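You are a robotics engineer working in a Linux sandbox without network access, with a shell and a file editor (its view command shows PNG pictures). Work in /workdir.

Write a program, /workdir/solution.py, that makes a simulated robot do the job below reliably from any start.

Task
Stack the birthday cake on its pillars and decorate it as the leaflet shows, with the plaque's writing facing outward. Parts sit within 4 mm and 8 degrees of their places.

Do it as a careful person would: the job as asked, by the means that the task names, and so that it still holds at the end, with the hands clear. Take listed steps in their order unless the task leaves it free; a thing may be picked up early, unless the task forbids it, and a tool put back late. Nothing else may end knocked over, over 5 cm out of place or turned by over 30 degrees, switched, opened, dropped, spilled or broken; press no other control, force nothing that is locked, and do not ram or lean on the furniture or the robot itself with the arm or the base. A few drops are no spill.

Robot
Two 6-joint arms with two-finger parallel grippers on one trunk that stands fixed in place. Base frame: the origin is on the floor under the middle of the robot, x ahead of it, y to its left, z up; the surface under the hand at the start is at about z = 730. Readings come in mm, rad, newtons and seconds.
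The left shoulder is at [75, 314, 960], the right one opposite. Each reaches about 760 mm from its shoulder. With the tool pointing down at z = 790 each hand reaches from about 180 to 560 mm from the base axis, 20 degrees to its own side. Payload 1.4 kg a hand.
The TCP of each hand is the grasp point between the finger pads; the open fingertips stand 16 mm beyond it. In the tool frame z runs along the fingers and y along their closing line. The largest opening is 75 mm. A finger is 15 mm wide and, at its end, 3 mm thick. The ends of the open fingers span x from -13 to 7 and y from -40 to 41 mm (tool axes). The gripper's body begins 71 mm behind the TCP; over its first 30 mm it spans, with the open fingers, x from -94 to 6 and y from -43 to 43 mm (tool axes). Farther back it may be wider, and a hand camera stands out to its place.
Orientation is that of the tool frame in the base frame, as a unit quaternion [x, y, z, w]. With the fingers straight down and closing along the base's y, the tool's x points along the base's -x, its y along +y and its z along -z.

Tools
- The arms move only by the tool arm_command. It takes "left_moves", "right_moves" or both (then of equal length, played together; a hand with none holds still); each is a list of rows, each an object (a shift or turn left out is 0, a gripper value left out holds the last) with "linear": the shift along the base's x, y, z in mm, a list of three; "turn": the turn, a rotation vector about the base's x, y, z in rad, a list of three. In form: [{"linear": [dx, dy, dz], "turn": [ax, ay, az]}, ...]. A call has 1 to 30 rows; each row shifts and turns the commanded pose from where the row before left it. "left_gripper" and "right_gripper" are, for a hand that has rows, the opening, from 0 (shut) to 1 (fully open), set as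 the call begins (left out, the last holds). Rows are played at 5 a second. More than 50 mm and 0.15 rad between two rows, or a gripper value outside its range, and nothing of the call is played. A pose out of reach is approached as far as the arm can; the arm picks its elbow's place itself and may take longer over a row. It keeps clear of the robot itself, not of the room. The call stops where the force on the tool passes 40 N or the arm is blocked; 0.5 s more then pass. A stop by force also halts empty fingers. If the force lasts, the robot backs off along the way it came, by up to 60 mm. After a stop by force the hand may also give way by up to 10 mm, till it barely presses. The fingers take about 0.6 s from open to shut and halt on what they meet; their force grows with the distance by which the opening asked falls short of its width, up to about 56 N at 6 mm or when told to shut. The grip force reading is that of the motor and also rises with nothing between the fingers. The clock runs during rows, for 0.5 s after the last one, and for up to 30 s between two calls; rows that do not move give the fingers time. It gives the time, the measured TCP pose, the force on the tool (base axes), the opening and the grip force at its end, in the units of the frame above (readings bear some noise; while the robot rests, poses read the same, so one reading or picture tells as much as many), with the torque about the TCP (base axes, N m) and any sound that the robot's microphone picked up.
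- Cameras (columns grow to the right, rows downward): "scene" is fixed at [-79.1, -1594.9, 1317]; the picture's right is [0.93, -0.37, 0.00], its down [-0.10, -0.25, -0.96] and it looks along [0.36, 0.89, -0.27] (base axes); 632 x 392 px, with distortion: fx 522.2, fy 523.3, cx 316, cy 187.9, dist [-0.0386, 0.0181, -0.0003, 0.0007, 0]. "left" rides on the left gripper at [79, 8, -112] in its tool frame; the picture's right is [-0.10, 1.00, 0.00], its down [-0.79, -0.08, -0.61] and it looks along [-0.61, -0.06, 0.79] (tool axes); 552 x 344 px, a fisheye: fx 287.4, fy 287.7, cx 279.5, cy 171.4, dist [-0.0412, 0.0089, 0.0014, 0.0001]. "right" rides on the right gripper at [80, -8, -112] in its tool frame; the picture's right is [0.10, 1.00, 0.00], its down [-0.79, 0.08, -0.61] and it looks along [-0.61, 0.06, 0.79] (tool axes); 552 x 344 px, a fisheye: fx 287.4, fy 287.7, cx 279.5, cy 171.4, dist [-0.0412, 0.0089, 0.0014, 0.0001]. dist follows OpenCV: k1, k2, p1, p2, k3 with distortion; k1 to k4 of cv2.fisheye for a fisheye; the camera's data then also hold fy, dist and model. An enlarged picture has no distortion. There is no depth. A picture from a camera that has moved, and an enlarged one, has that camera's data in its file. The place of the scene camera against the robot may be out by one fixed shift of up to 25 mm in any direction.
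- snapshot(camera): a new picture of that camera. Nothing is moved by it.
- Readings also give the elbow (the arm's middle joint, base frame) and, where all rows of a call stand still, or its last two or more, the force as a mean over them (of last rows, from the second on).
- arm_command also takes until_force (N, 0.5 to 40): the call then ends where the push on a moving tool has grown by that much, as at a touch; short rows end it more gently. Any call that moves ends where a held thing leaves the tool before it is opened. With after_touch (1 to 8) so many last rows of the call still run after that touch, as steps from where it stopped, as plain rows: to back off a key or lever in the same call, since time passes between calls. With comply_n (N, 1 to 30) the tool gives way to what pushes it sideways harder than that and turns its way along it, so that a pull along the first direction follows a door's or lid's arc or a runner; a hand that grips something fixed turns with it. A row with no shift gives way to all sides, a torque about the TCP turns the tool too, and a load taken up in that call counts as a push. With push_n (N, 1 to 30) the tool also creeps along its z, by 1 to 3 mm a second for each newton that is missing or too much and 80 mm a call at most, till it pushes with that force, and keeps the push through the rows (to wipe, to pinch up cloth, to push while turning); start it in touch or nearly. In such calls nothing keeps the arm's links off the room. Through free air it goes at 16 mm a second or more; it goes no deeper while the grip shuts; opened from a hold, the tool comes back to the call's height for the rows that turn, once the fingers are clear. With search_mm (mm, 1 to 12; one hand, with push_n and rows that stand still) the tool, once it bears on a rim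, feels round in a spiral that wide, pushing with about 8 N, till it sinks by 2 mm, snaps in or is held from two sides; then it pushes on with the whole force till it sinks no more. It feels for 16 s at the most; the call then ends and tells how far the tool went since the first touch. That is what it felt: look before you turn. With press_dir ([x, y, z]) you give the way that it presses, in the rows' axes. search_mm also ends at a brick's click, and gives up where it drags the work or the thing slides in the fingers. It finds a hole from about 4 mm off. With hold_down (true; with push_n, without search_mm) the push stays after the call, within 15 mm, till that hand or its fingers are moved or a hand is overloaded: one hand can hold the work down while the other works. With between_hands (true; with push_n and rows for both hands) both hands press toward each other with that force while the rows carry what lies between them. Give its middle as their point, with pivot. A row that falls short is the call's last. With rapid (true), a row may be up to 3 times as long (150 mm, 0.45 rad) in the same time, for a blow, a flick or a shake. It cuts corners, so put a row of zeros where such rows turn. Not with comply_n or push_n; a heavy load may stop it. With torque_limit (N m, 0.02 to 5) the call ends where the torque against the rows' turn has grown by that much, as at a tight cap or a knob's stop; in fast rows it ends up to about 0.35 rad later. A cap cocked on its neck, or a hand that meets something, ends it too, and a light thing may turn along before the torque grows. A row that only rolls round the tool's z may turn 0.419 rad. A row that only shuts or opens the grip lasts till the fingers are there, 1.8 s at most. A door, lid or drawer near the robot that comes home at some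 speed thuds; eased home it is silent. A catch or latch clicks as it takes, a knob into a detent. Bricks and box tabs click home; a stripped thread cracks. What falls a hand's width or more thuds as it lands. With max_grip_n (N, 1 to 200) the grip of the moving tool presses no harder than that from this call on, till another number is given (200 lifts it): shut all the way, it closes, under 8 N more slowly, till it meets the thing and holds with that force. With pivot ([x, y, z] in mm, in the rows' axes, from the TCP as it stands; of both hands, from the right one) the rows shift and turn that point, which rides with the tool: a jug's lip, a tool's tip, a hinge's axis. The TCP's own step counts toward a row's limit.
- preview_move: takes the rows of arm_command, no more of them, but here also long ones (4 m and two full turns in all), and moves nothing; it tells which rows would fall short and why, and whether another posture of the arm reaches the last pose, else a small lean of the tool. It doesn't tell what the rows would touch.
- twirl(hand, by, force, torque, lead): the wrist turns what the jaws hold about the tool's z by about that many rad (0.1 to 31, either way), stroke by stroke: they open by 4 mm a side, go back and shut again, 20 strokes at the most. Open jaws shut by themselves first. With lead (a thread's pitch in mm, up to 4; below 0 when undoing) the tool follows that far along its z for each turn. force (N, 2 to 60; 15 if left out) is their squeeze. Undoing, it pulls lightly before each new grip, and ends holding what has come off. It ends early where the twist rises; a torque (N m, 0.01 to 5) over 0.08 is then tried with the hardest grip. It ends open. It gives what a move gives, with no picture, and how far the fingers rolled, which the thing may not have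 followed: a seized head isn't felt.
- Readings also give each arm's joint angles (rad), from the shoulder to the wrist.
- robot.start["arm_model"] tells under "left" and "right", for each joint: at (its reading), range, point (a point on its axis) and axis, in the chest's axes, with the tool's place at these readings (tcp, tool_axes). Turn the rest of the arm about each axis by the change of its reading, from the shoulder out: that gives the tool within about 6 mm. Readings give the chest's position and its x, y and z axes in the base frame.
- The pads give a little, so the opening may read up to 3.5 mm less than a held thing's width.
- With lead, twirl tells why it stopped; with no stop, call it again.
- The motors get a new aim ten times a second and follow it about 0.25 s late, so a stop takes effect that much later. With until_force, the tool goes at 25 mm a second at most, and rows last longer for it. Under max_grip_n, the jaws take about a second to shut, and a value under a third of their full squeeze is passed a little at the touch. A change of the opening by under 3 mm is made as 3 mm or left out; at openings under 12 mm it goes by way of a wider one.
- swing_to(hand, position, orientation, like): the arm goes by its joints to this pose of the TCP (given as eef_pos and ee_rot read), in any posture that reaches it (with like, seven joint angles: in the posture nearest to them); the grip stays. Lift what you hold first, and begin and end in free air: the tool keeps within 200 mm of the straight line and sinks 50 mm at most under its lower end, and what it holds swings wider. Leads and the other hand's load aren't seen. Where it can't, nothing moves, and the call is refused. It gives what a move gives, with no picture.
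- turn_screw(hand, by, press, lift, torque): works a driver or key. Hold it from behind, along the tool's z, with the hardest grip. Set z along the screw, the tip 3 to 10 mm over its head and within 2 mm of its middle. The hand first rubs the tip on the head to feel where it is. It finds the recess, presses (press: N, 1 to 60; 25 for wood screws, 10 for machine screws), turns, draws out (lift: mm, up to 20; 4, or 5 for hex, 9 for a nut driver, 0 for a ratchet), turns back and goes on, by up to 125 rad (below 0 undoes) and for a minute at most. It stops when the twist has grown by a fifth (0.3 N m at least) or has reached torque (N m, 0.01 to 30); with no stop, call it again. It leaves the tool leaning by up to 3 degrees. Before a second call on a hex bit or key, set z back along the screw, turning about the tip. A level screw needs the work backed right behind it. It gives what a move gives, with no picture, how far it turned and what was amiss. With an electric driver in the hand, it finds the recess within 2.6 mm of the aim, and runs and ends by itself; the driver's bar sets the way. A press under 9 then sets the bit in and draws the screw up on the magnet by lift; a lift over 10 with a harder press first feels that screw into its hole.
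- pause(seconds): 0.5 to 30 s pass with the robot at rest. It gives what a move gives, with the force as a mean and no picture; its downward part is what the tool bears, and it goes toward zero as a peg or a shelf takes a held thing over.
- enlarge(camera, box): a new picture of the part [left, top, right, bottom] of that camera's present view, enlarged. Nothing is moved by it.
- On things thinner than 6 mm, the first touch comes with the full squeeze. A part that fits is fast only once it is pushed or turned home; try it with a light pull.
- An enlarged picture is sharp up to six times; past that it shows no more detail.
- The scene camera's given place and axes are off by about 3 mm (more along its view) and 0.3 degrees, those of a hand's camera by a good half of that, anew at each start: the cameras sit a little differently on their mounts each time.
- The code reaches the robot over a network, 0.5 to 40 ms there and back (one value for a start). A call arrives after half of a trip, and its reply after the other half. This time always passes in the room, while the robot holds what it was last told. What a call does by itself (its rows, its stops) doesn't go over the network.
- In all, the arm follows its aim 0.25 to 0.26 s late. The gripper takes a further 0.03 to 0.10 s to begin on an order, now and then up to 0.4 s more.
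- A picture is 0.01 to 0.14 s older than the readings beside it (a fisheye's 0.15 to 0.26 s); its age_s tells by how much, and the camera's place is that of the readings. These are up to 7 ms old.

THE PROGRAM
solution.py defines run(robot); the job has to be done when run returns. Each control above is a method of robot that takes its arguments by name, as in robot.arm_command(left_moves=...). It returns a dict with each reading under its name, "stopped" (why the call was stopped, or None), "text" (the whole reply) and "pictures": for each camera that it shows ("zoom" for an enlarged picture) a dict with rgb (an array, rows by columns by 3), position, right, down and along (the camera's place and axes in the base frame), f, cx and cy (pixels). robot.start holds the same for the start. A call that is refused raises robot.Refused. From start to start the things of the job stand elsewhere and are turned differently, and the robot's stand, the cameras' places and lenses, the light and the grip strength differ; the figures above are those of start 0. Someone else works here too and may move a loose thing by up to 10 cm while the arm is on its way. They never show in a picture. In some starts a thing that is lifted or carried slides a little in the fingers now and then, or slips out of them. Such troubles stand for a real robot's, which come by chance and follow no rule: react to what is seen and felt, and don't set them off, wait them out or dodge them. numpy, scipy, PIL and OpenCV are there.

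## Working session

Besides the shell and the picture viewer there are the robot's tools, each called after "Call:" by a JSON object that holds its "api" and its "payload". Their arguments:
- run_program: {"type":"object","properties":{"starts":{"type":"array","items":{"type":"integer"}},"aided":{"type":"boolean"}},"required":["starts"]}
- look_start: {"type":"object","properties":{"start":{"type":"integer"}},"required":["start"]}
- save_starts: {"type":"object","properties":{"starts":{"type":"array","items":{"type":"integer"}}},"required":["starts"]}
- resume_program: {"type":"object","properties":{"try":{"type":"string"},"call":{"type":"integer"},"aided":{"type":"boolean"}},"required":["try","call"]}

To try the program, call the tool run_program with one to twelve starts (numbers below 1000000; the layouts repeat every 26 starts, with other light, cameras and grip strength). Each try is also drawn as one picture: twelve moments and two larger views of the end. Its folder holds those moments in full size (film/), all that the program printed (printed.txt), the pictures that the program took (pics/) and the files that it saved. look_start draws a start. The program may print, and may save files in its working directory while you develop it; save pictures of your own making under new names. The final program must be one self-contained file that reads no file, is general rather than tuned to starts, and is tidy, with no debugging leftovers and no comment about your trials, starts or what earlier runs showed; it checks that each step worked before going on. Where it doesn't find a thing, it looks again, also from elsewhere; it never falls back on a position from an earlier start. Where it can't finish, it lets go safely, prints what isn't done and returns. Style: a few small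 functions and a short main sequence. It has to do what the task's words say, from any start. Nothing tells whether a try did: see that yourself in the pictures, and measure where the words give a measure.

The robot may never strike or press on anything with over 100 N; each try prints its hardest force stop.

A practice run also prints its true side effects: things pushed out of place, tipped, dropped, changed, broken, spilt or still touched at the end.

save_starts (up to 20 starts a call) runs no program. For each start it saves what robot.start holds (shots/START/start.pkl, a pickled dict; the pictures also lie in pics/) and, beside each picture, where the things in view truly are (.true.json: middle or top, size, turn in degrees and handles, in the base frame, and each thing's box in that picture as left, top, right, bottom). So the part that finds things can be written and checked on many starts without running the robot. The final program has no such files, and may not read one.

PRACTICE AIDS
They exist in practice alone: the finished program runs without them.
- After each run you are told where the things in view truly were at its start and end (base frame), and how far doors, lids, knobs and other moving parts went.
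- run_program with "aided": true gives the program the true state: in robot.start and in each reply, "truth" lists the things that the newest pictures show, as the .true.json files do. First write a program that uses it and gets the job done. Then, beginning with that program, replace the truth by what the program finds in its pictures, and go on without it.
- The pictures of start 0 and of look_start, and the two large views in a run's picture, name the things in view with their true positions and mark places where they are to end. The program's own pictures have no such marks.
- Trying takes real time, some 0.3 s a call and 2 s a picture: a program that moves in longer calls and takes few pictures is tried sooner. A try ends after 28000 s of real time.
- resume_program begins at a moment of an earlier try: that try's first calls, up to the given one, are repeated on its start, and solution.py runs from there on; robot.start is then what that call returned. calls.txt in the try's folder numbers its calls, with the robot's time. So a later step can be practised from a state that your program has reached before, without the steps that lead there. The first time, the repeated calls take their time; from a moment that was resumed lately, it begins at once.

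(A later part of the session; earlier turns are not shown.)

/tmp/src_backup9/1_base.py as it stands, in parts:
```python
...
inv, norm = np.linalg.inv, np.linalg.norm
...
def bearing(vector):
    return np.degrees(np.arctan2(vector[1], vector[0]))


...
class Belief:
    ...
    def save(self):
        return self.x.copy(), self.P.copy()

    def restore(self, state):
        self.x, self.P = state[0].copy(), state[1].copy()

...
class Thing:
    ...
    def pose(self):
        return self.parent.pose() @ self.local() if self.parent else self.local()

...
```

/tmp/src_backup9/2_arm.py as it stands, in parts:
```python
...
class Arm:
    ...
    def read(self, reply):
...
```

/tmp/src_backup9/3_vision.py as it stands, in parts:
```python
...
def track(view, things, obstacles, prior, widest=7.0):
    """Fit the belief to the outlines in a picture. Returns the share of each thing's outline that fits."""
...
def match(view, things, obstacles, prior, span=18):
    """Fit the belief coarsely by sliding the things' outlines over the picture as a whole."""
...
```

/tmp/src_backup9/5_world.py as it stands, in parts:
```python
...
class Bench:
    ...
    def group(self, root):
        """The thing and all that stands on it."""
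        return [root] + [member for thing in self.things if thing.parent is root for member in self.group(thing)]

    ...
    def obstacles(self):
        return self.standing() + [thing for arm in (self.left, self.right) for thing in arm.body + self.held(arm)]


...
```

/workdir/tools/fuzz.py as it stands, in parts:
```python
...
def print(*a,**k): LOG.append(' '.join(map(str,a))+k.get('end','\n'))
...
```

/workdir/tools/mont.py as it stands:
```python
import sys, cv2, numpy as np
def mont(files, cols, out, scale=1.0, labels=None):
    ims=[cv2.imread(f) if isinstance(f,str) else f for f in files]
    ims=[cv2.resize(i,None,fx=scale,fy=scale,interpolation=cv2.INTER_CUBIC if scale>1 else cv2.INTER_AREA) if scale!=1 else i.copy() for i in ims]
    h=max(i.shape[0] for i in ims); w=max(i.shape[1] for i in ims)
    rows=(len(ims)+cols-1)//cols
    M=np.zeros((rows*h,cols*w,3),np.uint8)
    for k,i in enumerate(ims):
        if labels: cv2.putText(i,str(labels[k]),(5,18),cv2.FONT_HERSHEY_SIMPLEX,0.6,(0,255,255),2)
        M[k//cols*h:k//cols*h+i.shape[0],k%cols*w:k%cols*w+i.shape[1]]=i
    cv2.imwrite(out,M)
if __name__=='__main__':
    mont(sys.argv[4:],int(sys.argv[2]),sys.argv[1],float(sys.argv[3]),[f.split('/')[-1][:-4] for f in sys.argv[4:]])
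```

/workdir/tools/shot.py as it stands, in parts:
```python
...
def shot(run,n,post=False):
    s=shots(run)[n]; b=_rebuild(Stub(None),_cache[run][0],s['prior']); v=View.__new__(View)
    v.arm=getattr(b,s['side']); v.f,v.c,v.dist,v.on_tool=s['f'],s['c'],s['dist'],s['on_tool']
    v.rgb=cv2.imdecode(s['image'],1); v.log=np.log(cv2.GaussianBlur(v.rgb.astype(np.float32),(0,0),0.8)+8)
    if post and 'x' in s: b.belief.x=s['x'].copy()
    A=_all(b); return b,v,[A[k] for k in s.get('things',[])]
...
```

View /workdir/runs/051_start128/film.png

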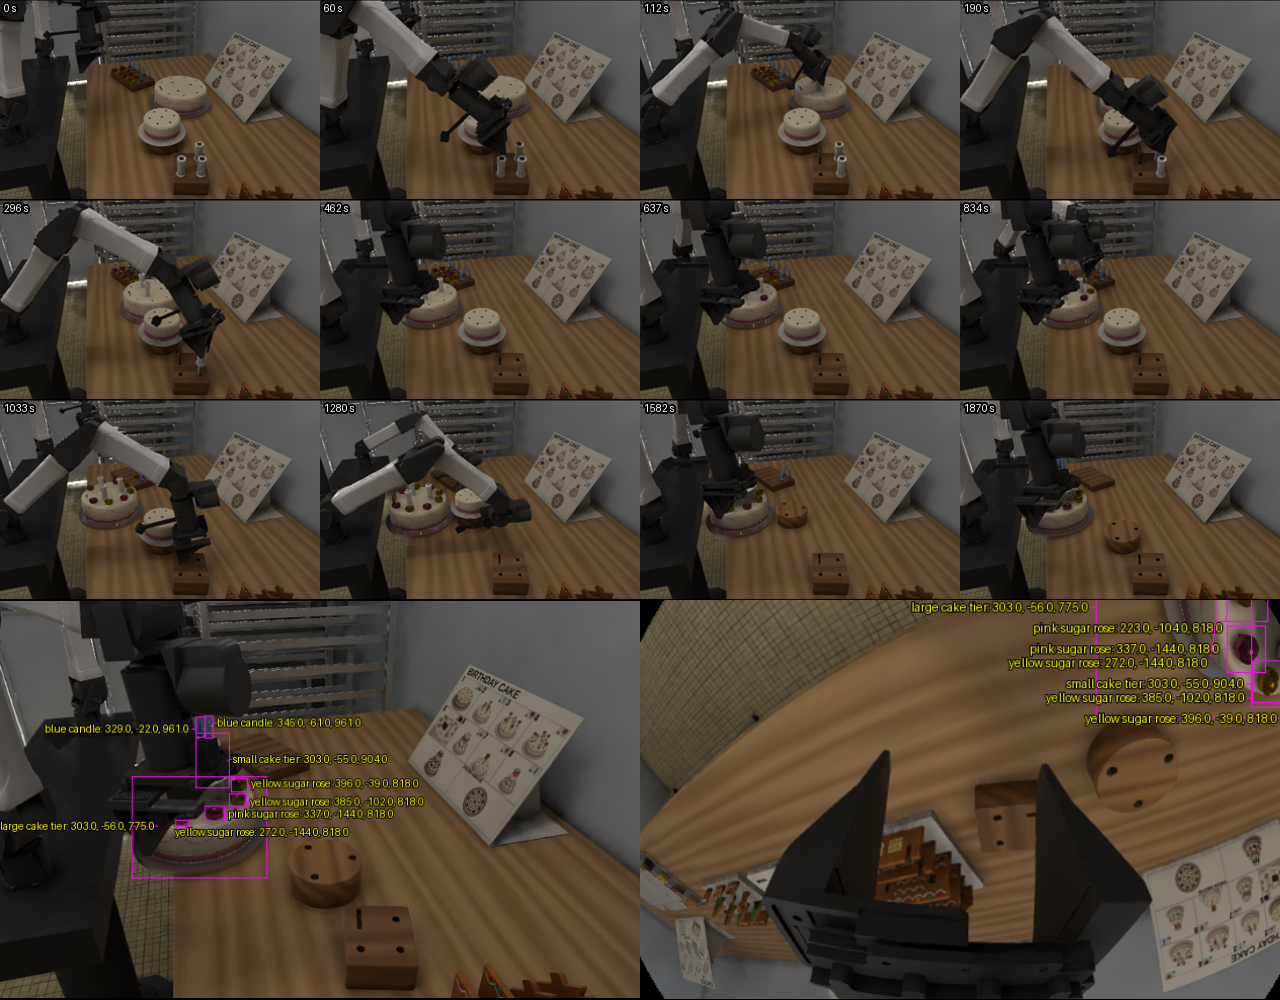

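```bash
cd /workdir; awk '/^STEP the small tier/,/^STEP the crown/' runs/051_start128/log.txt | cut -c1-260 | head -40; echo ------; awk '/^STEP the small tier/,/^STEP the crown/' runs/051_start112/log.txt | cut -c1-300 | head -70
```

```text
STEP the small tier
  choose pillar [11.9 25.  38.8 38.8]
[127][128] fit 0.84[129] fit 0.83  grasp err [-0.6 -0.1  1. ] width 22.9 cam [ 2.4 -1.2 -1.4]
[130][131]  left 0.37 [0.1 0.2 0.8] [-1.1  1.3  0. ]
TROUBLE Moved('the large tier is not where it was')
[132][132]  choose pillar [12.  25.  52.4 52.4]
[133][134] fit 0.86[135] fit 0.79  grasp err [ 0.4 -0.4  0.4] width 23.7 cam [ 2.4 -1.2 -1.4]
[136]   drag [-15. -15.   0.] [-12.4  -9.8  -0. ] [-5.6 -6.2  1. ] [297. -59.  -7.] [299.1 -54.7] -9
[137]  left 0.86 [-0.1  0.2 -0.1] [ 0.2 -0.5  0. ]
  lean (10, 0, 0) 8.3
[138][139][140]   shove (10, 0, 0) [-2.6 55.8 -0. ] [-0.2  4.5 -0.2] [ 504.5 -226.5] -5
[141]   shove (10, 0, 0) [ 0.3 64.1  0. ] [ 0.2  3.  -1.5] [ 504.3 -160.5] -5
[142]   shove (10, 0, 0) [ 1.7 34.1  0. ] [ 0.2  4.4 -2.2] [ 505.1 -125.6] -5
  suit right [-10. -10. -11. -12. -12.  -9.  -3.   7.  inf  inf  inf]-24
[143][144]   slot right 22 [-2.9 -1.3 -9.6] 0.94 -> [ 0.1 -0.3 -0.6] [-0.17, 1.17, 1.11, 0.78, 0.44, -0.11]
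[145]   slot right 10 [-1.9 -0.3 -4.7] 0.94 -> [-0.5 -0.9 -1. ] [-0.14, 1.13, 1.19, 0.7, 0.46, -0.08]
[146]   slot right 2 [-1.8  0.8 -1.9] 0.98 -> [ 0.6 -0.6  0.2] [-0.13, 1.1, 1.24, 0.63, 0.47, -0.03]
  suit left [ -7. -11. -12. -13. -13. -14. -13. -13. -12.  -9.  -5.]-15
[147][148]   slot left 22 [1.9 1.6 3.7] 0.99 -> [-0.  -0.  -0.3] [0.37, 1.04, 1.48, -0.03, 0.55, 0.77]
[149]   slot left 10 [0.6 0.9 1.9] 1.0 -> [0.6 1.  0.9] [0.39, 1.05, 1.43, -0.02, 0.57, 0.79]
[150]   slot left 2 [-0.8  0.5 -0.2] 1.0 -> [0.7 0.7 1.4] [0.4, 1.06, 1.41, -0.03, 0.58, 0.82]
  bear [[-0.9, 2.8, 0.6], [2.6, -4.1, 2.3]] gap 166.3 load [[-0.9, 1.2, 1.0], [-0.8, 0.1, 0.1]] [np.float64(1.18), np.float64(1.43)]
[151][152]   tip right 78.5 -1.7   tip left 77.7 -2.0[ 96. 100.] [ 507.2 -126.4  843.8] [-0.   0.3 -5.9] [np.True_, np.True_]
   tip right 78.5 -1.7   tip left 77.7 -2.0  bear [[0.6, 0.2, -1.5], [0.2, -0.7, -1.9]] gap 168.2 load [[-1.0, 1.9, 2.5], [0.2, -1.7, 2.5]] [np.float64(1.16), np.float64(1.43)]
[153][154]   tip right 78.4 -1.7   tip left 77.6 -1.4[ 96. 100.] [ 507.  -126.6  850.2] [-0.1  0.  -5.2] [np.True_, np.True_]
   tip right 78.4 -1.7   tip left 77.6 -1.4  bear [[-1.5, 0.3, -4.0], [0.4, 0.4, -3.7]] gap 168.3 load [[-0.4, 2.0, 2.9], [0.4, -2.1, 3.1]] [np.float64(1.16), np.float64(1.42)]
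[155][156]   tip right 78.4 -2.2   tip left 77.9 -2.0[90. 95.] [ 506.3 -125.8  864.3] [-0.3  0.2 -6.1] [np.True_, np.True_]
  bear [[-0.3, 0.2, -0.6], [1.6, -0.9, 0.5]] gap 167.6 load [[0.5, 2.3, 2.9], [-0.3, -1.3, 2.9]] [np.float64(1.02), np.float64(1.33)]
[157][158]   tip right 78.0 -1.9   tip left 77.4 -2.1[91. 95.] [ 506.2 -125.9  979.5] [-0.6 -0.1 -6.6] [np.True_, np.True_]
  suit right [ 12.   7.   1.  -5. -11. -13. -13. -13. -12. -12. -11.]-20
  suit left [-11. -12. -12. -13. -13. -14. -12. -10.  -9.  -7.  -5.]-15
  bear [[-0.6, 1.1, 0.8], [1.7, -1.5, 3.6]] gap 165.0 load [[-2.1, 1.7, 2.2], [0.7, -2.2, 3.4]] [np.float64(1.72), np.float64(1.92)]
[159][160]   tip right 76.3 -2.6   tip left 76.9 -2.4[92. 97.] [403.6 -91.7 982.6] [-0.4 -0.3 -8.3] [np.True_, np.True_]
  bear [[-0.7, 1.3, 1.7], [5.5, -2.9, 8.0]] gap 160.5 load [[-1.7, 1.5, 2.0], [0.1, -2.5, 2.5]] [np.float64(2.31), np.float64(2.38)]
[161][162]   tip right 73.8 -3.7   tip left 74.3 -3.3[88. 97.] [301.1 -57.5 985.5] [  1.6  -0.6 -11.2] [np.True_, np.True_]
  bear [[0.3, -0.1, -3.4], [-0.2, -0.7, 0.3]] gap 160.6 load [[-2.2, 1.3, 2.3], [0.4, -1.9, 2.3]] [np.float64(2.34), np.float64(2.42)]
[163][164]   tip right 74.9 -3.2   tip left 73.1 -3.1[86. 91.] [301.3 -55.4 962.3] [ 1.4  0.9 -9.3] [np.True_, np.True_]
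   studs [[0.3, 1.4, 20.3], [0.0, 1.1, 22.6], [0.4, 1.0, 20.6]]
  bear [[-0.0, 0.7, -2.7], [-0.8, -0.2, -1.4]] gap 160.0 load [[-2.0, 0.4, 2.8], [0.5, -2.2, 2.4]] [np.float64(2.37), np.float64(2.44)]
[165][166]   tip right 74.2 -3.2   tip left 73.3 -3.0[87. 86.] [300.2 -54.9 943.3] [ 0.1  0.6 -9.2] [np.True_, np.True_]
------
STEP the small tier
  choose pillar [11.9 25.  41.8 41.8]
[120][121] fit 0.82[122] fit 0.86  grasp err [-0.4 -0.2  1.6] width 22.3 cam [ 0.3 -0.1 -1.3]
[123]   drag [-60. -45.   0.] [-54.2 -42.   -0. ] [-6.4 -4.7  0.9] [307. -62.  -1.] [312.1 -58.7] -1
[124]  left 0.81 [-0.   0.2 -0.3] [-0.  -0.1  0. ]
  lean (10, 0, 4) 8.0
[125][126][127]   shove (10, 0, 4) [-2.4 60.6 -0. ] [-0.8  3.7  1.4] [ 521.8 -236.3] 2
[128]   shove (10, 0, 4) [-2.8 57.5 -0. ] [-0.1  4.  -0.4] [ 519.5 -178. ] 0
[129]   shove (10, 0, 4) [-2.6 54.2  0. ] [-0.1  3.1 -0.5] [ 517.1 -123.3] -1
  suit right [ -9. -10. -11. -12. -12. -10.  -6.   3.  inf  inf  inf]-24
[130][131]   slot right 22 [-3.7 -1.5 -8.3] 0.95 -> [-0.9 -1.  -1.7] [-0.15, 1.15, 1.15, 0.66, 0.51, -0.05]
[132]   slot right 10 [-1.7 -0.3 -1.6] 0.93 -> [ 0.2 -0.5 -1.5] [-0.12, 1.12, 1.22, 0.58, 0.51, -0.01]
[133]   slot right 2 [-1.9  0.4 -1.6] 0.96 -> [ 0.8 -0.4  1. ] [-0.11, 1.1, 1.25, 0.53, 0.51, 0.03]
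  suit left [ inf  inf   3.  -3.  -8. -12. -13. -13. -12. -12.  -7.]-13
[134][135]   slot left 22 [0.4 2.7 4.3] 1.0 -> [-0.1  0.4  0.7] [0.35, 1.14, 1.21, 0.25, 0.6, 0.69]
[136]   slot left 10 [3.2 0.4 2. ] 1.0 -> [1.  1.  0.1] [0.37, 1.18, 1.15, 0.24, 0.59, 0.73]
[137]   slot left 2 [-1.1  1.4  1.3] 1.0 -> [-0.1  1.   0.1] [0.38, 1.2, 1.13, 0.22, 0.58, 0.75]
  bear [[-2.6, 3.1, -1.2], [0.1, -1.9, -0.1]] gap 167.1 load [[-1.3, 1.1, 1.1], [0.5, -1.6, 1.3]] [np.float64(1.25), np.float64(1.09)]
[138][139]   tip right 77.2 -3.6   tip left 79.4 -3.1[95. 99.] [ 519.8 -124.8  842.6] [-0.1  0.6 -1.6] [np.True_, np.True_]
   tip right 77.2 -3.6   tip left 79.4 -3.1  bear [[1.9, -0.2, -0.7], [2.9, -0.5, -2.3]] gap 168.9 load [[-1.6, 1.9, 2.5], [0.2, -2.1, 3.0]] [np.float64(1.24), np.float64(1.09)]
[140][141]   tip right 71.5 -3.6   tip left 83.6 -2.2[74. 94.] [ 523.2 -128.9  850.7] [-1.8  2.1 -1.4] [np.True_, np.False_]
   tip right 71.5 -3.6   tip left 83.6 -2.2  bear [[-0.4, -3.1, -1.5], [3.4, -0.5, -4.1]] gap 169.6 load [[-0.7, 1.4, 0.5], [-0.6, -0.1, 1.0]] [np.float64(1.24), np.float64(1.13)]
[142][143]   tip right 76.3 -3.7   tip left 80.9 -5.7[ 95. 100.] [ 521.1 -123.3  841.8] [-0.3  0.6 -2.6] [np.True_, np.True_]
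TROUBLE in stack a finger is not under the small tier's plate
TROUBLE Trouble("a finger is not under the small tier's plate")
  suit right [ -9. -10. -11. -12. -12.  -9.  -4.   6.  inf  inf  inf]-24
[144][145]   slot right 22 [-2.5 -1.2 -2.3] 0.95 -> [ 0.9 -0.7  1.6] [-0.15, 1.17, 1.1, 0.71, 0.49, -0.06]
[146]   slot right 10 [-0.5  0.  -0.3] 0.93 -> [-0.7 -0.2 -0.9] [-0.12, 1.14, 1.17, 0.63, 0.51, -0.03]
[147]   slot right 2 [ 0.8  0.9 -0.6] 0.95 -> [-1.3 -0.5 -0.6] [-0.1, 1.12, 1.2, 0.6, 0.52, -0.0]
  suit left [ inf  inf   6.  -2.  -7. -10. -13. -13. -12. -11.  -6.]-11
[148][149]   slot left 22 [ 1.7 -0.3  4. ] 1.0 -> [0.9 1.4 0.3] [0.35, 1.13, 1.28, 0.13, 0.6, 0.76]
[150]   slot left 10 [-1.7  0.7 -1. ] 1.0 -> [0.4 0.6 0.4] [0.37, 1.14, 1.24, 0.13, 0.62, 0.78]
[151]   slot left 2 [ 0.9 -0.2  0.2] 1.0 -> [-0.3  0.  -0. ] [0.38, 1.16, 1.2, 0.14, 0.62, 0.79]
  bear [[-1.4, 2.6, 0.2], [1.2, -0.5, 1.2]] gap 167.9 load [[0.6, 1.7, 0.7], [0.7, -2.3, 1.2]] [np.float64(1.21), np.float64(1.19)]
[152][153]   tip right 76.0 -4.1   tip left 79.8 -2.8[ 96. 100.] [ 520.7 -125.2  843.1] [-0.2  0.3 -1.5] [np.True_, np.True_]
   tip right 76.0 -4.1   tip left 79.8 -2.8  bear [[-1.1, 0.6, -3.4], [1.2, 0.3, -2.3]] gap 168.0 load [[-0.3, 2.1, 2.5], [0.4, -2.3, 3.1]] [np.float64(1.22), np.float64(1.19)]
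[154][155]   tip right 75.9 -4.4   tip left 80.2 -2.3[95. 99.] [ 517.2 -125.7  849.1] [ 0.5 -3.6 -1.6] [np.True_, np.True_]
   tip right 75.9 -4.4   tip left 80.2 -2.3  bear [[-1.1, 0.5, 1.2], [2.2, -0.4, 0.5]] gap 167.4 load [[-0.1, 2.1, 2.6], [0.3, -2.2, 2.9]] [np.float64(1.22), np.float64(1.2)]
[156][157]   tip right 66.5 -5.1   tip left 88.0 0.8[66. 71.] [ 515.1 -134.2  868.2] [-1.5 -2.5 -1.9] [np.True_, np.False_]
  bear [[-0.7, -0.5, -0.7], [4.7, -0.9, 4.0]] gap 166.1 load [[-0.4, 2.5, 2.2], [0.4, -2.5, 2.8]] [np.float64(1.1), np.float64(1.1)]
[158][159]   tip right 75.0 -5.1   tip left 79.1 -2.5[92. 96.] [ 517.7 -129.   981.5] [ 3.3 -2.2 -3.7] [np.True_, np.True_]
  suit right [ -7.  -9. -11. -13. -13. -14. -13. -13. -12. -12. -11.]-22
  suit left [-11. -12. -12. -13. -13. -14. -13. -13. -11. -10.  -8.]-15
  bear [[2.6, 1.3, 5.5], [3.2, -1.6, 6.0]] gap 164.2 load [[-0.2, 2.6, 1.6], [0.2, -2.1, 2.6]] [np.float64(1.76), np.float64(1.72)]
[160][161]   tip right 74.4 -5.0   tip left 78.1 -3.3[91. 96.] [413.9 -92.8 987.6] [ 1.6 -4.7 -2.6] [np.True_, np.True_]
  bear [[1.8, 0.4, 6.2], [2.4, -1.3, 8.2]] gap 163.3 load [[-0.2, 3.7, 1.2], [0.9, -3.4, 2.1]] [np.float64(2.27), np.float64(2.28)]
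[162][163]   tip right 73.7 -5.2   tip left 78.4 -3.3[89. 97.] [309.8 -59.6 985.8] [ 1.  -5.1 -1.8] [np.True_, np.True_]
  bear [[0.1, 0.2, -0.3], [0.1, -0.3, -1.8]] gap 164.1 load [[-0.5, 2.1, 2.0], [0.5, -2.0, 2.2]] [np.float64(2.28), np.float64(2.33)]
[164][165]   tip right 73.5 -5.3   tip left 78.3 -3.5[87. 94.] [310.1 -57.9 962.6] [ 0.5 -3.9 -1.8] [np.True_, np.True_]
   studs [[0.8, -0.0, 25.1], [0.9, -0.1, 20.5], [1.0, -0.1, 19.6]]
  bear [[-0.5, -0.1, -1.5], [-0.5, -0.6, -1.8]] gap 163.8 load [[-0.1, 2.6, 2.1], [1.2, -2.6, 2.4]] [np.float64(2.3), np.float64(2.35)]
[166][167]   tip right 73.7 -5.0   tip left 78.0 -3.7[84. 93.] [312.2 -57.9 943.2] [ 0.5 -1.5 -1.8] [np.True_, np.True_]
   studs [[0.0, -0.1, 3.4], [0.0, -0.1, 1.9], [0.1, -0.1, 1.1]]
  bear [[0.3, 0.3, -1.0], [0.8, 0.2, -1.9]] gap 164.0 load [[0.4, 1.4, -0.3], [0.2, -1.4, -0.3]] [np.float64(2.31), np.float64(2.35)]
[168][169]   tip right 73.0 -6.8   tip left 78.0 -6.7[88. 94.] [314.3 -57.7 941.6] [ 0.   0.3 -2. ] [np.True_, np.True_]
   studs [[-0.2, -0.6, 0.3], [-0.1, -0.4, 0.6], [-0.3, -0.4, 0.6]]
[170][171]  stacked [91. 94.] [-0.2  0.1  0.5 -0.1  0.2 -0. ]
MARK the_small_tier 1328.1
STEP the crown
```

```bash
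cd /workdir; ls runs/051_start112 | head -20; cat tools/shot.py; cat tools/log.py; cat tools/dev.py; python3 tools/mont.py /tmp/m.png 2 1 runs/051_start112/ov_156.jpg runs/051_start112/ov_157.jpg runs/051_start112/ov_154.jpg runs/051_start112/ov_155.jpg
```

```text
calls.txt
film
film.png
log.txt
marks.pkl
ov_000.jpg
ov_001.jpg
ov_002.jpg
ov_003.jpg
ov_004.jpg
ov_005.jpg
ov_006.jpg
ov_007.jpg
ov_008.jpg
ov_009.jpg
ov_010.jpg
ov_011.jpg
ov_012.jpg
ov_013.jpg
ov_014.jpg
# offline access to the logged pictures: b,view,things=shot('037_start29',5)
exec(open('tools/offb.py').read())
_keep=(track,View.take); exec(open('tools/log.py').read()); track,View.take=_keep
np.set_printoptions(precision=2,suppress=True,linewidth=200)
_cache={}
def shots(run):
    if run not in _cache: _cache[run]=pickle.load(open(f'runs/{run}/shots.pkl','rb'))
    return _cache[run][1]
def shot(run,n,post=False):
    s=shots(run)[n]; b=_rebuild(Stub(None),_cache[run][0],s['prior']); v=View.__new__(View)
    v.arm=getattr(b,s['side']); v.f,v.c,v.dist,v.on_tool=s['f'],s['c'],s['dist'],s['on_tool']
    v.rgb=cv2.imdecode(s['image'],1); v.log=np.log(cv2.GaussianBlur(v.rgb.astype(np.float32),(0,0),0.8)+8)
    if post and 'x' in s: b.belief.x=s['x'].copy()
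    A=_all(b); return b,v,[A[k] for k in s.get('things',[])]
def at(run,name):
    m=pickle.load(open(f'runs/{run}/marks.pkl','rb'))[name]; return _rebuild(Stub(None),m['start'],m)


# ---- development logging
import pickle as _pickle
np.set_printoptions(precision=1, suppress=True, linewidth=200)
SHOTS, MARKS, CURRENT = [], {}, {}
def _all(b): return b.things + [t for a in (b.left, b.right) for t in a.body + [a.camera]] + [b.left, b.right]
def _state(b, dtype=float):
    A = _all(b); used = np.flatnonzero(np.diag(b.belief.P) > 0)
    return dict(x=b.belief.x.copy(), used=used, P=b.belief.P[np.ix_(used, used)].astype(dtype), found=[A.index(t) for t in b.found],
                homes={A.index(t):(A.index(h[0]) if h[0] else None,h[1]) for t,h in b.homes.items()}, things=[(A.index(t.parent) if t.parent else None, t.base) for t in A[:-2]],
                arms=[{k: v for k, v in vars(a).items() if k not in ('robot', 'belief', 'camera', 'body')} for a in A[-2:]])
def _start(robot):
    start = {k: v for k, v in robot.start.items() if k != 'truth'}
    start['pictures'] = {c: dict(p, rgb=p['rgb'].shape) for c, p in start['pictures'].items()}
    return start
def _rebuild(robot, start, s):
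    robot.start = dict(start, pictures={c: dict(p, rgb=np.zeros(p['rgb'], np.uint8)) for c, p in start['pictures'].items()})
    keep = Arm.synchronise; Arm.synchronise = lambda self: None
    b = Bench(robot); Arm.synchronise = keep; A = _all(b)
    b.belief.x, b.found = s['x'].copy(), {A[k] for k in s['found']}
    b.belief.P[:] = 0; b.belief.P[np.ix_(s['used'], s['used'])] = s['P']
    for t, (p, base) in zip(A, s['things']): t.parent, t.base = (None if p is None else A[p]), base
    for k,(p,seat) in s.get('homes',{}).items(): b.homes[A[k]]=(None if p is None else A[p]),seat
    for a, d in zip(A[-2:], s['arms']): vars(a).update(d)
    return b
_init = Bench.__init__
def _bench_init(self, robot): _init(self, robot); CURRENT['bench'] = self
Bench.__init__ = _bench_init
_take = View.take
def _view_take(self, picture, q=None):
    _take(self, picture, q); b = CURRENT['bench']
    if q is None:
        self.n = len(SHOTS)
        SHOTS.append(dict(side=self.arm.side, f=self.f, c=self.c, dist=self.dist, on_tool=self.on_tool, prior=_state(b, np.float32),
                          image=cv2.imencode('.png', picture['rgb'])[1]))
View.take = _view_take
_track = track
def track(view, things, obstacles, prior, *a, **k):
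    fits = _track(view, things, obstacles, prior, *a, **k)
    im = overlay(view, things, obstacles); n = view.n; A = _all(CURRENT['bench'])
    SHOTS[n].update(things=[A.index(t) for t in things], fits={A.index(t): v for t, v in fits.items()}, x=view.arm.belief.x.copy())
    cv2.putText(im, f"{n} " + " ".join(f"{t.name[:2]}{v:.1f}" for t, v in list(fits.items())[:8]), (4, im.shape[0] - 6), cv2.FONT_HERSHEY_SIMPLEX, 0.5, (0, 255, 255), 1)
    cv2.imwrite(f"ov_{n:03d}.jpg", im); print(f'[{n}]', end='')
    return fits
def dump():
    _pickle.dump((_start(CURRENT['bench'].left.robot), SHOTS), open('shots.pkl', 'wb'))
def truth(robot, name, camera='scene'):
    return [(t['centre'], t['yaw'], t['tilt']) for t in robot.snapshot(camera=camera).get('truth', []) if name in t['name']]
def mark(b, name):
    """checkpoint for resumed tries"""
    robot = b.left.robot; r = robot.pause(seconds=0.5)
    MARKS[name] = dict(_state(b), clock=r['clock'], start=_start(robot))
    _pickle.dump(MARKS, open('marks.pkl', 'wb')); print('MARK', name, r['clock'])
def restore(robot):
    import base64, zlib
    s = _pickle.loads(zlib.decompress(base64.b64decode(STATE)))
    return _rebuild(robot, s['start'], s)
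def overlay(view, things, obstacles, scale=1):
    im = np.clip(np.exp(view.log) - 8, 0, 255)
    im = np.ascontiguousarray(np.clip(im[..., ::-1] * min(2.0, 215 / np.percentile(im, 99)), 0, 255).astype(np.uint8))
    if scale != 1: im = cv2.resize(im, None, fx=scale, fy=scale, interpolation=cv2.INTER_CUBIC)
    px = lambda uv: np.int32(np.round(((uv + 0.5) * scale - 0.5) * 16))
    for t, s, p, n in outlines(view, things, obstacles):
        for uv in view.project(apply(t.pose(), p)): cv2.circle(im, tuple(px(uv)), 10, (0, 255, 0), -1, cv2.LINE_AA, 4)
    return im
```

View /tmp/m.png

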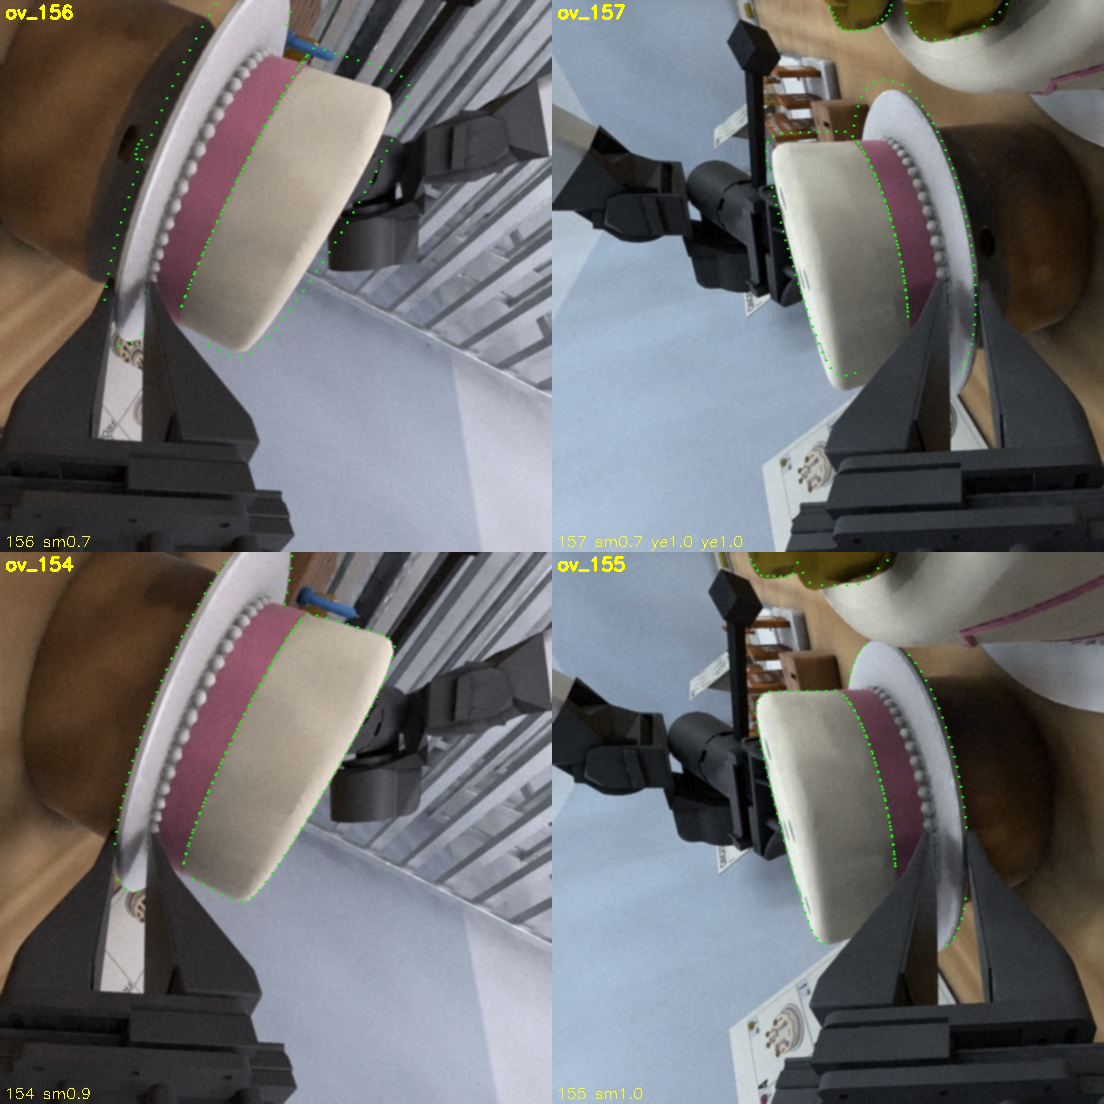

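```bash
cd /workdir; cat > /tmp/t1.py <<'E'
import re,glob,os,sys
exec(open('tools/shot.py').read())
for d in sorted(glob.glob('runs/051_*'))+sorted(glob.glob('runs/050_*')):
    run=os.path.basename(d); log=open(d+'/log.txt').read()
    ns=[int(x) for m in re.findall(r'^\[(\d+)\]\[(\d+)\]   tip',log,re.M) for x in m]
    out=[]
    for n in ns:
        b,v,things=shot(run,n); prior=b.belief.save(); obs=b.obstacles(); r=[]
        for coarse in (0,1):
            b.belief.restore(prior)
            if coarse: match(v,[b.tier],obs,prior,9)
            r.append((track(v,[b.tier]+b.group(b.cake),obs,prior).get(b.tier,0),b.tier.pose()[:3,3].copy()))
        out.append(f"{n}:{r[0][0]*100:.0f}/{r[1][0]*100:.0f}({norm(r[0][1]-r[1][1]):.1f})")
    print(run,' '.join(out))
E
OMP_NUM_THREADS=1 python3 /tmp/t1.py
```

```text
051_start109 135:95/95(0.0) 136:100/100(0.0) 137:84/82(0.5) 138:98/98(0.0) 139:90/79(4.5) 140:88/85(0.1) 141:88/88(0.0) 142:96/96(0.0) 143:88/88(0.1) 144:96/96(0.0) 145:89/89(0.0) 146:96/96(0.0) 147:87/87(0.0) 148:94/94(0.0) 149:86/86(0.0) 150:90/91(0.0) 151:88/87(0.0) 152:90/90(0.0)
051_start112 138:95/95(0.0) 139:99/99(0.0) 140:70/74(1.2) 141:96/94(0.1) 142:95/95(0.0) 143:100/100(0.0) 152:96/96(0.0) 153:100/100(0.0) 154:95/95(0.0) 155:99/99(0.0) 156:63/66(5.1) 157:68/71(1.2) 158:92/92(0.0) 159:96/96(0.0) 160:90/91(0.0) 161:96/96(0.0) 162:89/89(0.0) 163:97/97(0.0) 164:87/87(0.0) 165:94/94(0.0) 166:84/84(0.0) 167:93/93(0.0) 168:88/88(0.0) 169:94/94(0.0)
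051_start115 133:93/93(0.0) 134:100/100(0.0) 135:94/94(0.0) 136:100/100(0.0) 137:73/74(1.5) 138:96/96(0.0) 139:91/91(0.0) 140:96/96(0.0) 141:91/91(0.0) 142:98/98(0.0) 143:87/87(0.0) 144:96/96(0.0) 145:85/85(0.0) 146:94/94(0.0) 147:85/85(0.0) 148:95/95(0.0) 149:82/82(0.0) 150:91/91(0.0) 151:87/87(0.0) 152:88/88(0.1)
051_start117 132:94/94(0.0) 133:100/100(0.0) 134:87/85(2.5) 135:100/100(0.0) 136:58/59(1.6) 137:67/67(0.3) 138:92/92(0.1) 139:95/95(0.0) 140:91/91(0.0) 141:100/100(0.0) 142:87/88(0.0) 143:96/96(0.0) 144:88/88(0.0) 145:92/92(0.0) 146:84/84(0.0) 147:93/92(0.0) 148:89/89(0.0) 149:88/88(0.0)
051_start124 139:95/95(0.0) 140:98/98(0.0) 141:95/95(0.0) 142:100/100(0.0) 143:89/90(0.3) 144:97/97(0.0) 145:91/91(0.0) 146:96/96(0.0) 147:90/81(5.4) 148:53/60(0.3) 149:88/88(0.5) 150:96/96(0.0) 151:89/89(0.0) 152:91/91(0.0) 153:86/86(0.0) 154:91/90(0.0) 155:84/85(0.1) 156:82/82(0.0)
051_start128 151:96/96(0.0) 152:100/100(0.0) 153:96/96(0.0) 154:100/100(0.0) 155:82/90(3.3) 156:95/95(0.0) 157:90/91(0.8) 158:95/95(0.0) 159:92/92(0.0) 160:97/97(0.0) 161:88/88(0.1) 162:97/97(0.0) 163:86/86(0.0) 164:91/91(0.0) 165:87/87(0.1) 166:86/86(0.0) 167:90/90(0.0) 168:88/88(0.0)
050_start100 172:96/96(0.0) 173:95/95(0.0) 174:97/97(0.0) 175:99/99(0.0) 176:86/79(2.7) 177:87/76(0.2) 178:94/93(0.0) 179:98/98(0.0) 180:96/96(0.0) 181:97/97(0.0) 182:91/91(0.0) 183:91/91(0.0) 184:92/92(0.0) 185:89/89(0.0) 186:87/87(0.0) 187:89/89(0.0) 188:85/85(0.0) 189:89/90(0.0)
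050_start103 138:97/97(0.0) 139:99/99(0.0) 140:88/90(0.2) 141:99/98(0.0) 142:92/91(0.0) 143:96/96(0.0) 144:89/89(0.0) 145:96/96(0.0) 146:92/91(0.1) 147:92/91(0.0) 148:80/81(0.0) 149:88/86(0.0) 150:87/87(0.0) 151:78/77(0.0) 152:86/85(0.2) 153:94/94(0.0) 154:85/86(0.0) 155:93/93(0.0) 156:85/85(0.1) 157:93/93(0.0) 158:88/88(0.0) 159:94/94(0.0) 160:88/88(0.0) 161:89/89(0.0)
050_start105 146:94/94(0.0) 147:99/99(0.0) 148:87/87(0.0) 149:98/99(0.1) 150:62/86(6.5) 151:94/94(0.0) 152:93/93(0.0) 153:97/97(0.0) 154:89/88(0.6) 155:96/97(0.0) 156:88/88(0.0) 157:94/94(0.0) 158:88/88(0.1) 159:96/96(0.0) 160:90/91(0.1) 161:96/96(0.0) 162:89/89(0.0) 163:91/91(0.0) 164:89/88(0.2) 165:88/88(0.0) 166:88/88(0.0) 167:90/90(0.0) 168:92/92(0.0) 169:92/92(0.0)
050_start122 148:95/95(0.0) 149:100/99(0.0) 150:95/95(0.0) 151:97/97(0.0) 152:68/85(6.2) 153:96/96(0.0) 154:91/91(0.0) 155:96/96(0.0) 156:91/91(0.0) 157:97/96(0.0) 158:88/88(0.0) 159:96/96(0.0) 160:88/88(0.0) 161:94/94(0.0) 162:84/83(0.0) 163:92/92(0.0) 164:88/88(0.0) 165:88/88(0.0)
```

```bash
cd /workdir; cat > /tmp/t2.py <<'E'
import re,glob,os,sys
exec(open('tools/shot.py').read())
for d in sorted(glob.glob('runs/051_*'))+sorted(glob.glob('runs/050_*')):
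    run=os.path.basename(d); log=open(d+'/log.txt').read()
    ns=[tuple(map(int,m)) for m in re.findall(r'^\[(\d+)\]\[(\d+)\]   tip',log,re.M)]
    out=[]
    for n,m in ns:
        b,v,things=shot(run,n); _,w,_=shot(run,m); w.arm=b.left
        start=b.belief.save(); obs=b.obstacles(); r=[]
        for views,coarse in (((v,w),1),((w,v),1),((v,w),0),((w,v),0)):
            b.belief.restore(start); f=[]
            for view in views:
                prior=b.belief.save()
                if coarse: match(view,[b.tier],obs,prior,9)
                f.append(track(view,[b.tier]+b.group(b.cake),obs,prior).get(b.tier,0))
            r.append((np.mean(f),b.tier.pose()[:3,3].copy()))
        best=max(r,key=lambda x:x[0])
        if max(norm(x[1]-best[1]) for x in r)>0.7: out.append(f"{n}:"+"/".join(f"{x[0]*100:.0f}({norm(x[1]-best[1]):.1f})" for x in r))
    print(run,'  '.join(out))
E
OMP_NUM_THREADS=1 python3 /tmp/t2.py
```

```text
051_start109 137:90(1.2)/94(0.0)/91(1.0)/94(0.0)  139:82(3.0)/93(1.1)/93(0.0)/90(1.2)
051_start112 140:82(4.6)/92(0.0)/81(5.4)/92(0.0)  156:69(7.9)/88(0.0)/79(2.2)/88(0.0)
051_start115 137:86(1.6)/92(0.0)/85(1.6)/92(0.1)  151:87(1.3)/88(0.0)/87(1.3)/88(0.0)
051_start117 134:93(1.2)/95(0.0)/94(0.6)/95(0.0)  136:63(1.2)/92(0.0)/60(2.2)/92(0.1)  138:93(0.8)/93(0.0)/93(0.7)/93(0.0)
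051_start124 147:71(4.9)/92(0.2)/93(0.0)/93(0.1)  155:84(1.3)/86(0.1)/84(1.2)/87(0.0)
051_start128 155:92(0.0)/92(0.2)/86(2.6)/92(0.2)  163:88(0.8)/90(0.0)/89(0.8)/90(0.0)  165:86(1.4)/86(0.0)/86(1.4)/86(0.0)  167:89(0.0)/89(1.2)/89(0.0)/88(1.1)
050_start100 176:77(1.7)/93(0.0)/87(2.1)/93(0.0)
050_start103 142:94(1.0)/94(0.0)/94(0.9)/94(0.0)  146:91(1.1)/95(0.0)/92(1.1)/95(0.1)  148:84(1.2)/86(0.0)/84(1.2)/86(0.0)  150:82(3.5)/87(0.0)/83(3.4)/87(0.0)  154:89(0.0)/88(1.3)/89(0.0)/88(1.3)  156:88(0.3)/88(1.6)/89(0.0)/88(1.5)
050_start105 150:90(0.9)/90(0.1)/69(5.0)/90(0.0)  164:88(0.9)/91(0.0)/88(0.7)/91(0.0)
050_start122 152:90(0.0)/89(0.9)/79(4.1)/89(0.9)
```

```bash
cd /workdir; python3 tools/mont.py /tmp/m.png 2 1 runs/051_start128/ov_129.jpg runs/051_start128/ov_130.jpg runs/051_start128/ov_131.jpg runs/051_start128/ov_132.jpg; cat > /tmp/t3.py <<'E'
exec(open('tools/shot.py').read())
for n in (129,130,131,132):
    for post in (0,1):
        b,v,th=shot('051_start128',n,post); print(n,post,b.cake.pose()[:3,3],bearing(b.cake.pose()[:3,0]), b.right.pose()[:3,3])
E
OMP_NUM_THREADS=1 python3 /tmp/t3.py; grep -n "drag" runs/051_start128/log.txt | cut -c1-200
```

```text
129 0 [350.45 -16.37 820.52] 5.099930821454903 [399.98 -11.87 870.26]
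129 1 [350.37 -16.51 820.51] 5.104142046031755 [399.95 -12.14 870.54]
130 0 [298.15 -62.4  820.  ] -5.231281366139142 [348.79 -66.63 866.25]
130 1 [305.34 -64.44 819.9 ] -5.396226514261328 [346.72 -66.75 866.07]
131 0 [298.15 -62.4  820.  ] -5.231281366139142 [353.24 -62.76 914.88]
131 1 [302.1  -62.28 819.95] -1.76629071228636 [353.24 -62.49 916.29]
132 0 [302.1  -62.28 819.95] -1.76629071228636 [ 204.8  -158.47 1054.4 ]
132 1 [308.62 -50.31 819.87] -10.749301273471156 [ 205.19 -158.32 1055.62]
15:[16]   drag [-85.  10.   0.] [-65.4   6.2  -0. ] [-8.2  0.6 -0. ] [614. -27. -11.] [615.6 -26.4] -10
16:[17]   drag [-20.   0.   0.] [-21.2  -1.5  -0. ] [-8.2  0.  -0.7] [596. -30. -13.] [597.5 -29.2] -13
31:[30]   drag [-85.  -5.   0.] [-71.6  -1.9  -0. ] [-7.1 -1.2 -0.5] [538. -29.  -1.] [541.9 -27.5] 0
32:[31]   drag [-20.  -5.   0.] [-21.9  -4.6  -0. ] [-6.7 -1.9 -0.9] [523. -30.   4.] [524.4 -29.7] 4
47:[44]   drag [-175.    0.    0.] [-69.   -1.4  -0. ] [-8.5 -0.4  1.7] [456. -33.   4.] [461.7 -31.9] 4
48:[45]   drag [-110.    5.    0.] [-70.2   4.8  -0. ] [-9.8 -0.5  2.6] [392. -29.   6.] [393.8 -29.9] 8
49:[46]   drag [-40.   0.   0.] [-44.6   4.1  -0. ] [-9.8 -1.   1.5] [349. -27.  10.] [350.6 -28.8] 11
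53:[51]   drag [ 5. 15.  0.] [1.2 7.4 0. ] [ 2.7  7.6 -2.1] [353. -23.  10.] [351.5 -26.5] 11
54:[52]   drag [10. 15.  0.] [ 7.9 11.   0. ] [ 4.5  6.8 -1.7] [358. -17.   8.] [356.9 -17.2] 8
58:[57]   drag [-15.   5.   0.] [-18.2   5.9  -0. ] [-6.3  1.8 -0.8] [342. -14.   5.] [345.2 -13.7] 7
147:[136]   drag [-15. -15.   0.] [-12.4  -9.8  -0. ] [-5.6 -6.2  1. ] [297. -59.  -7.] [299.1 -54.7] -9
```

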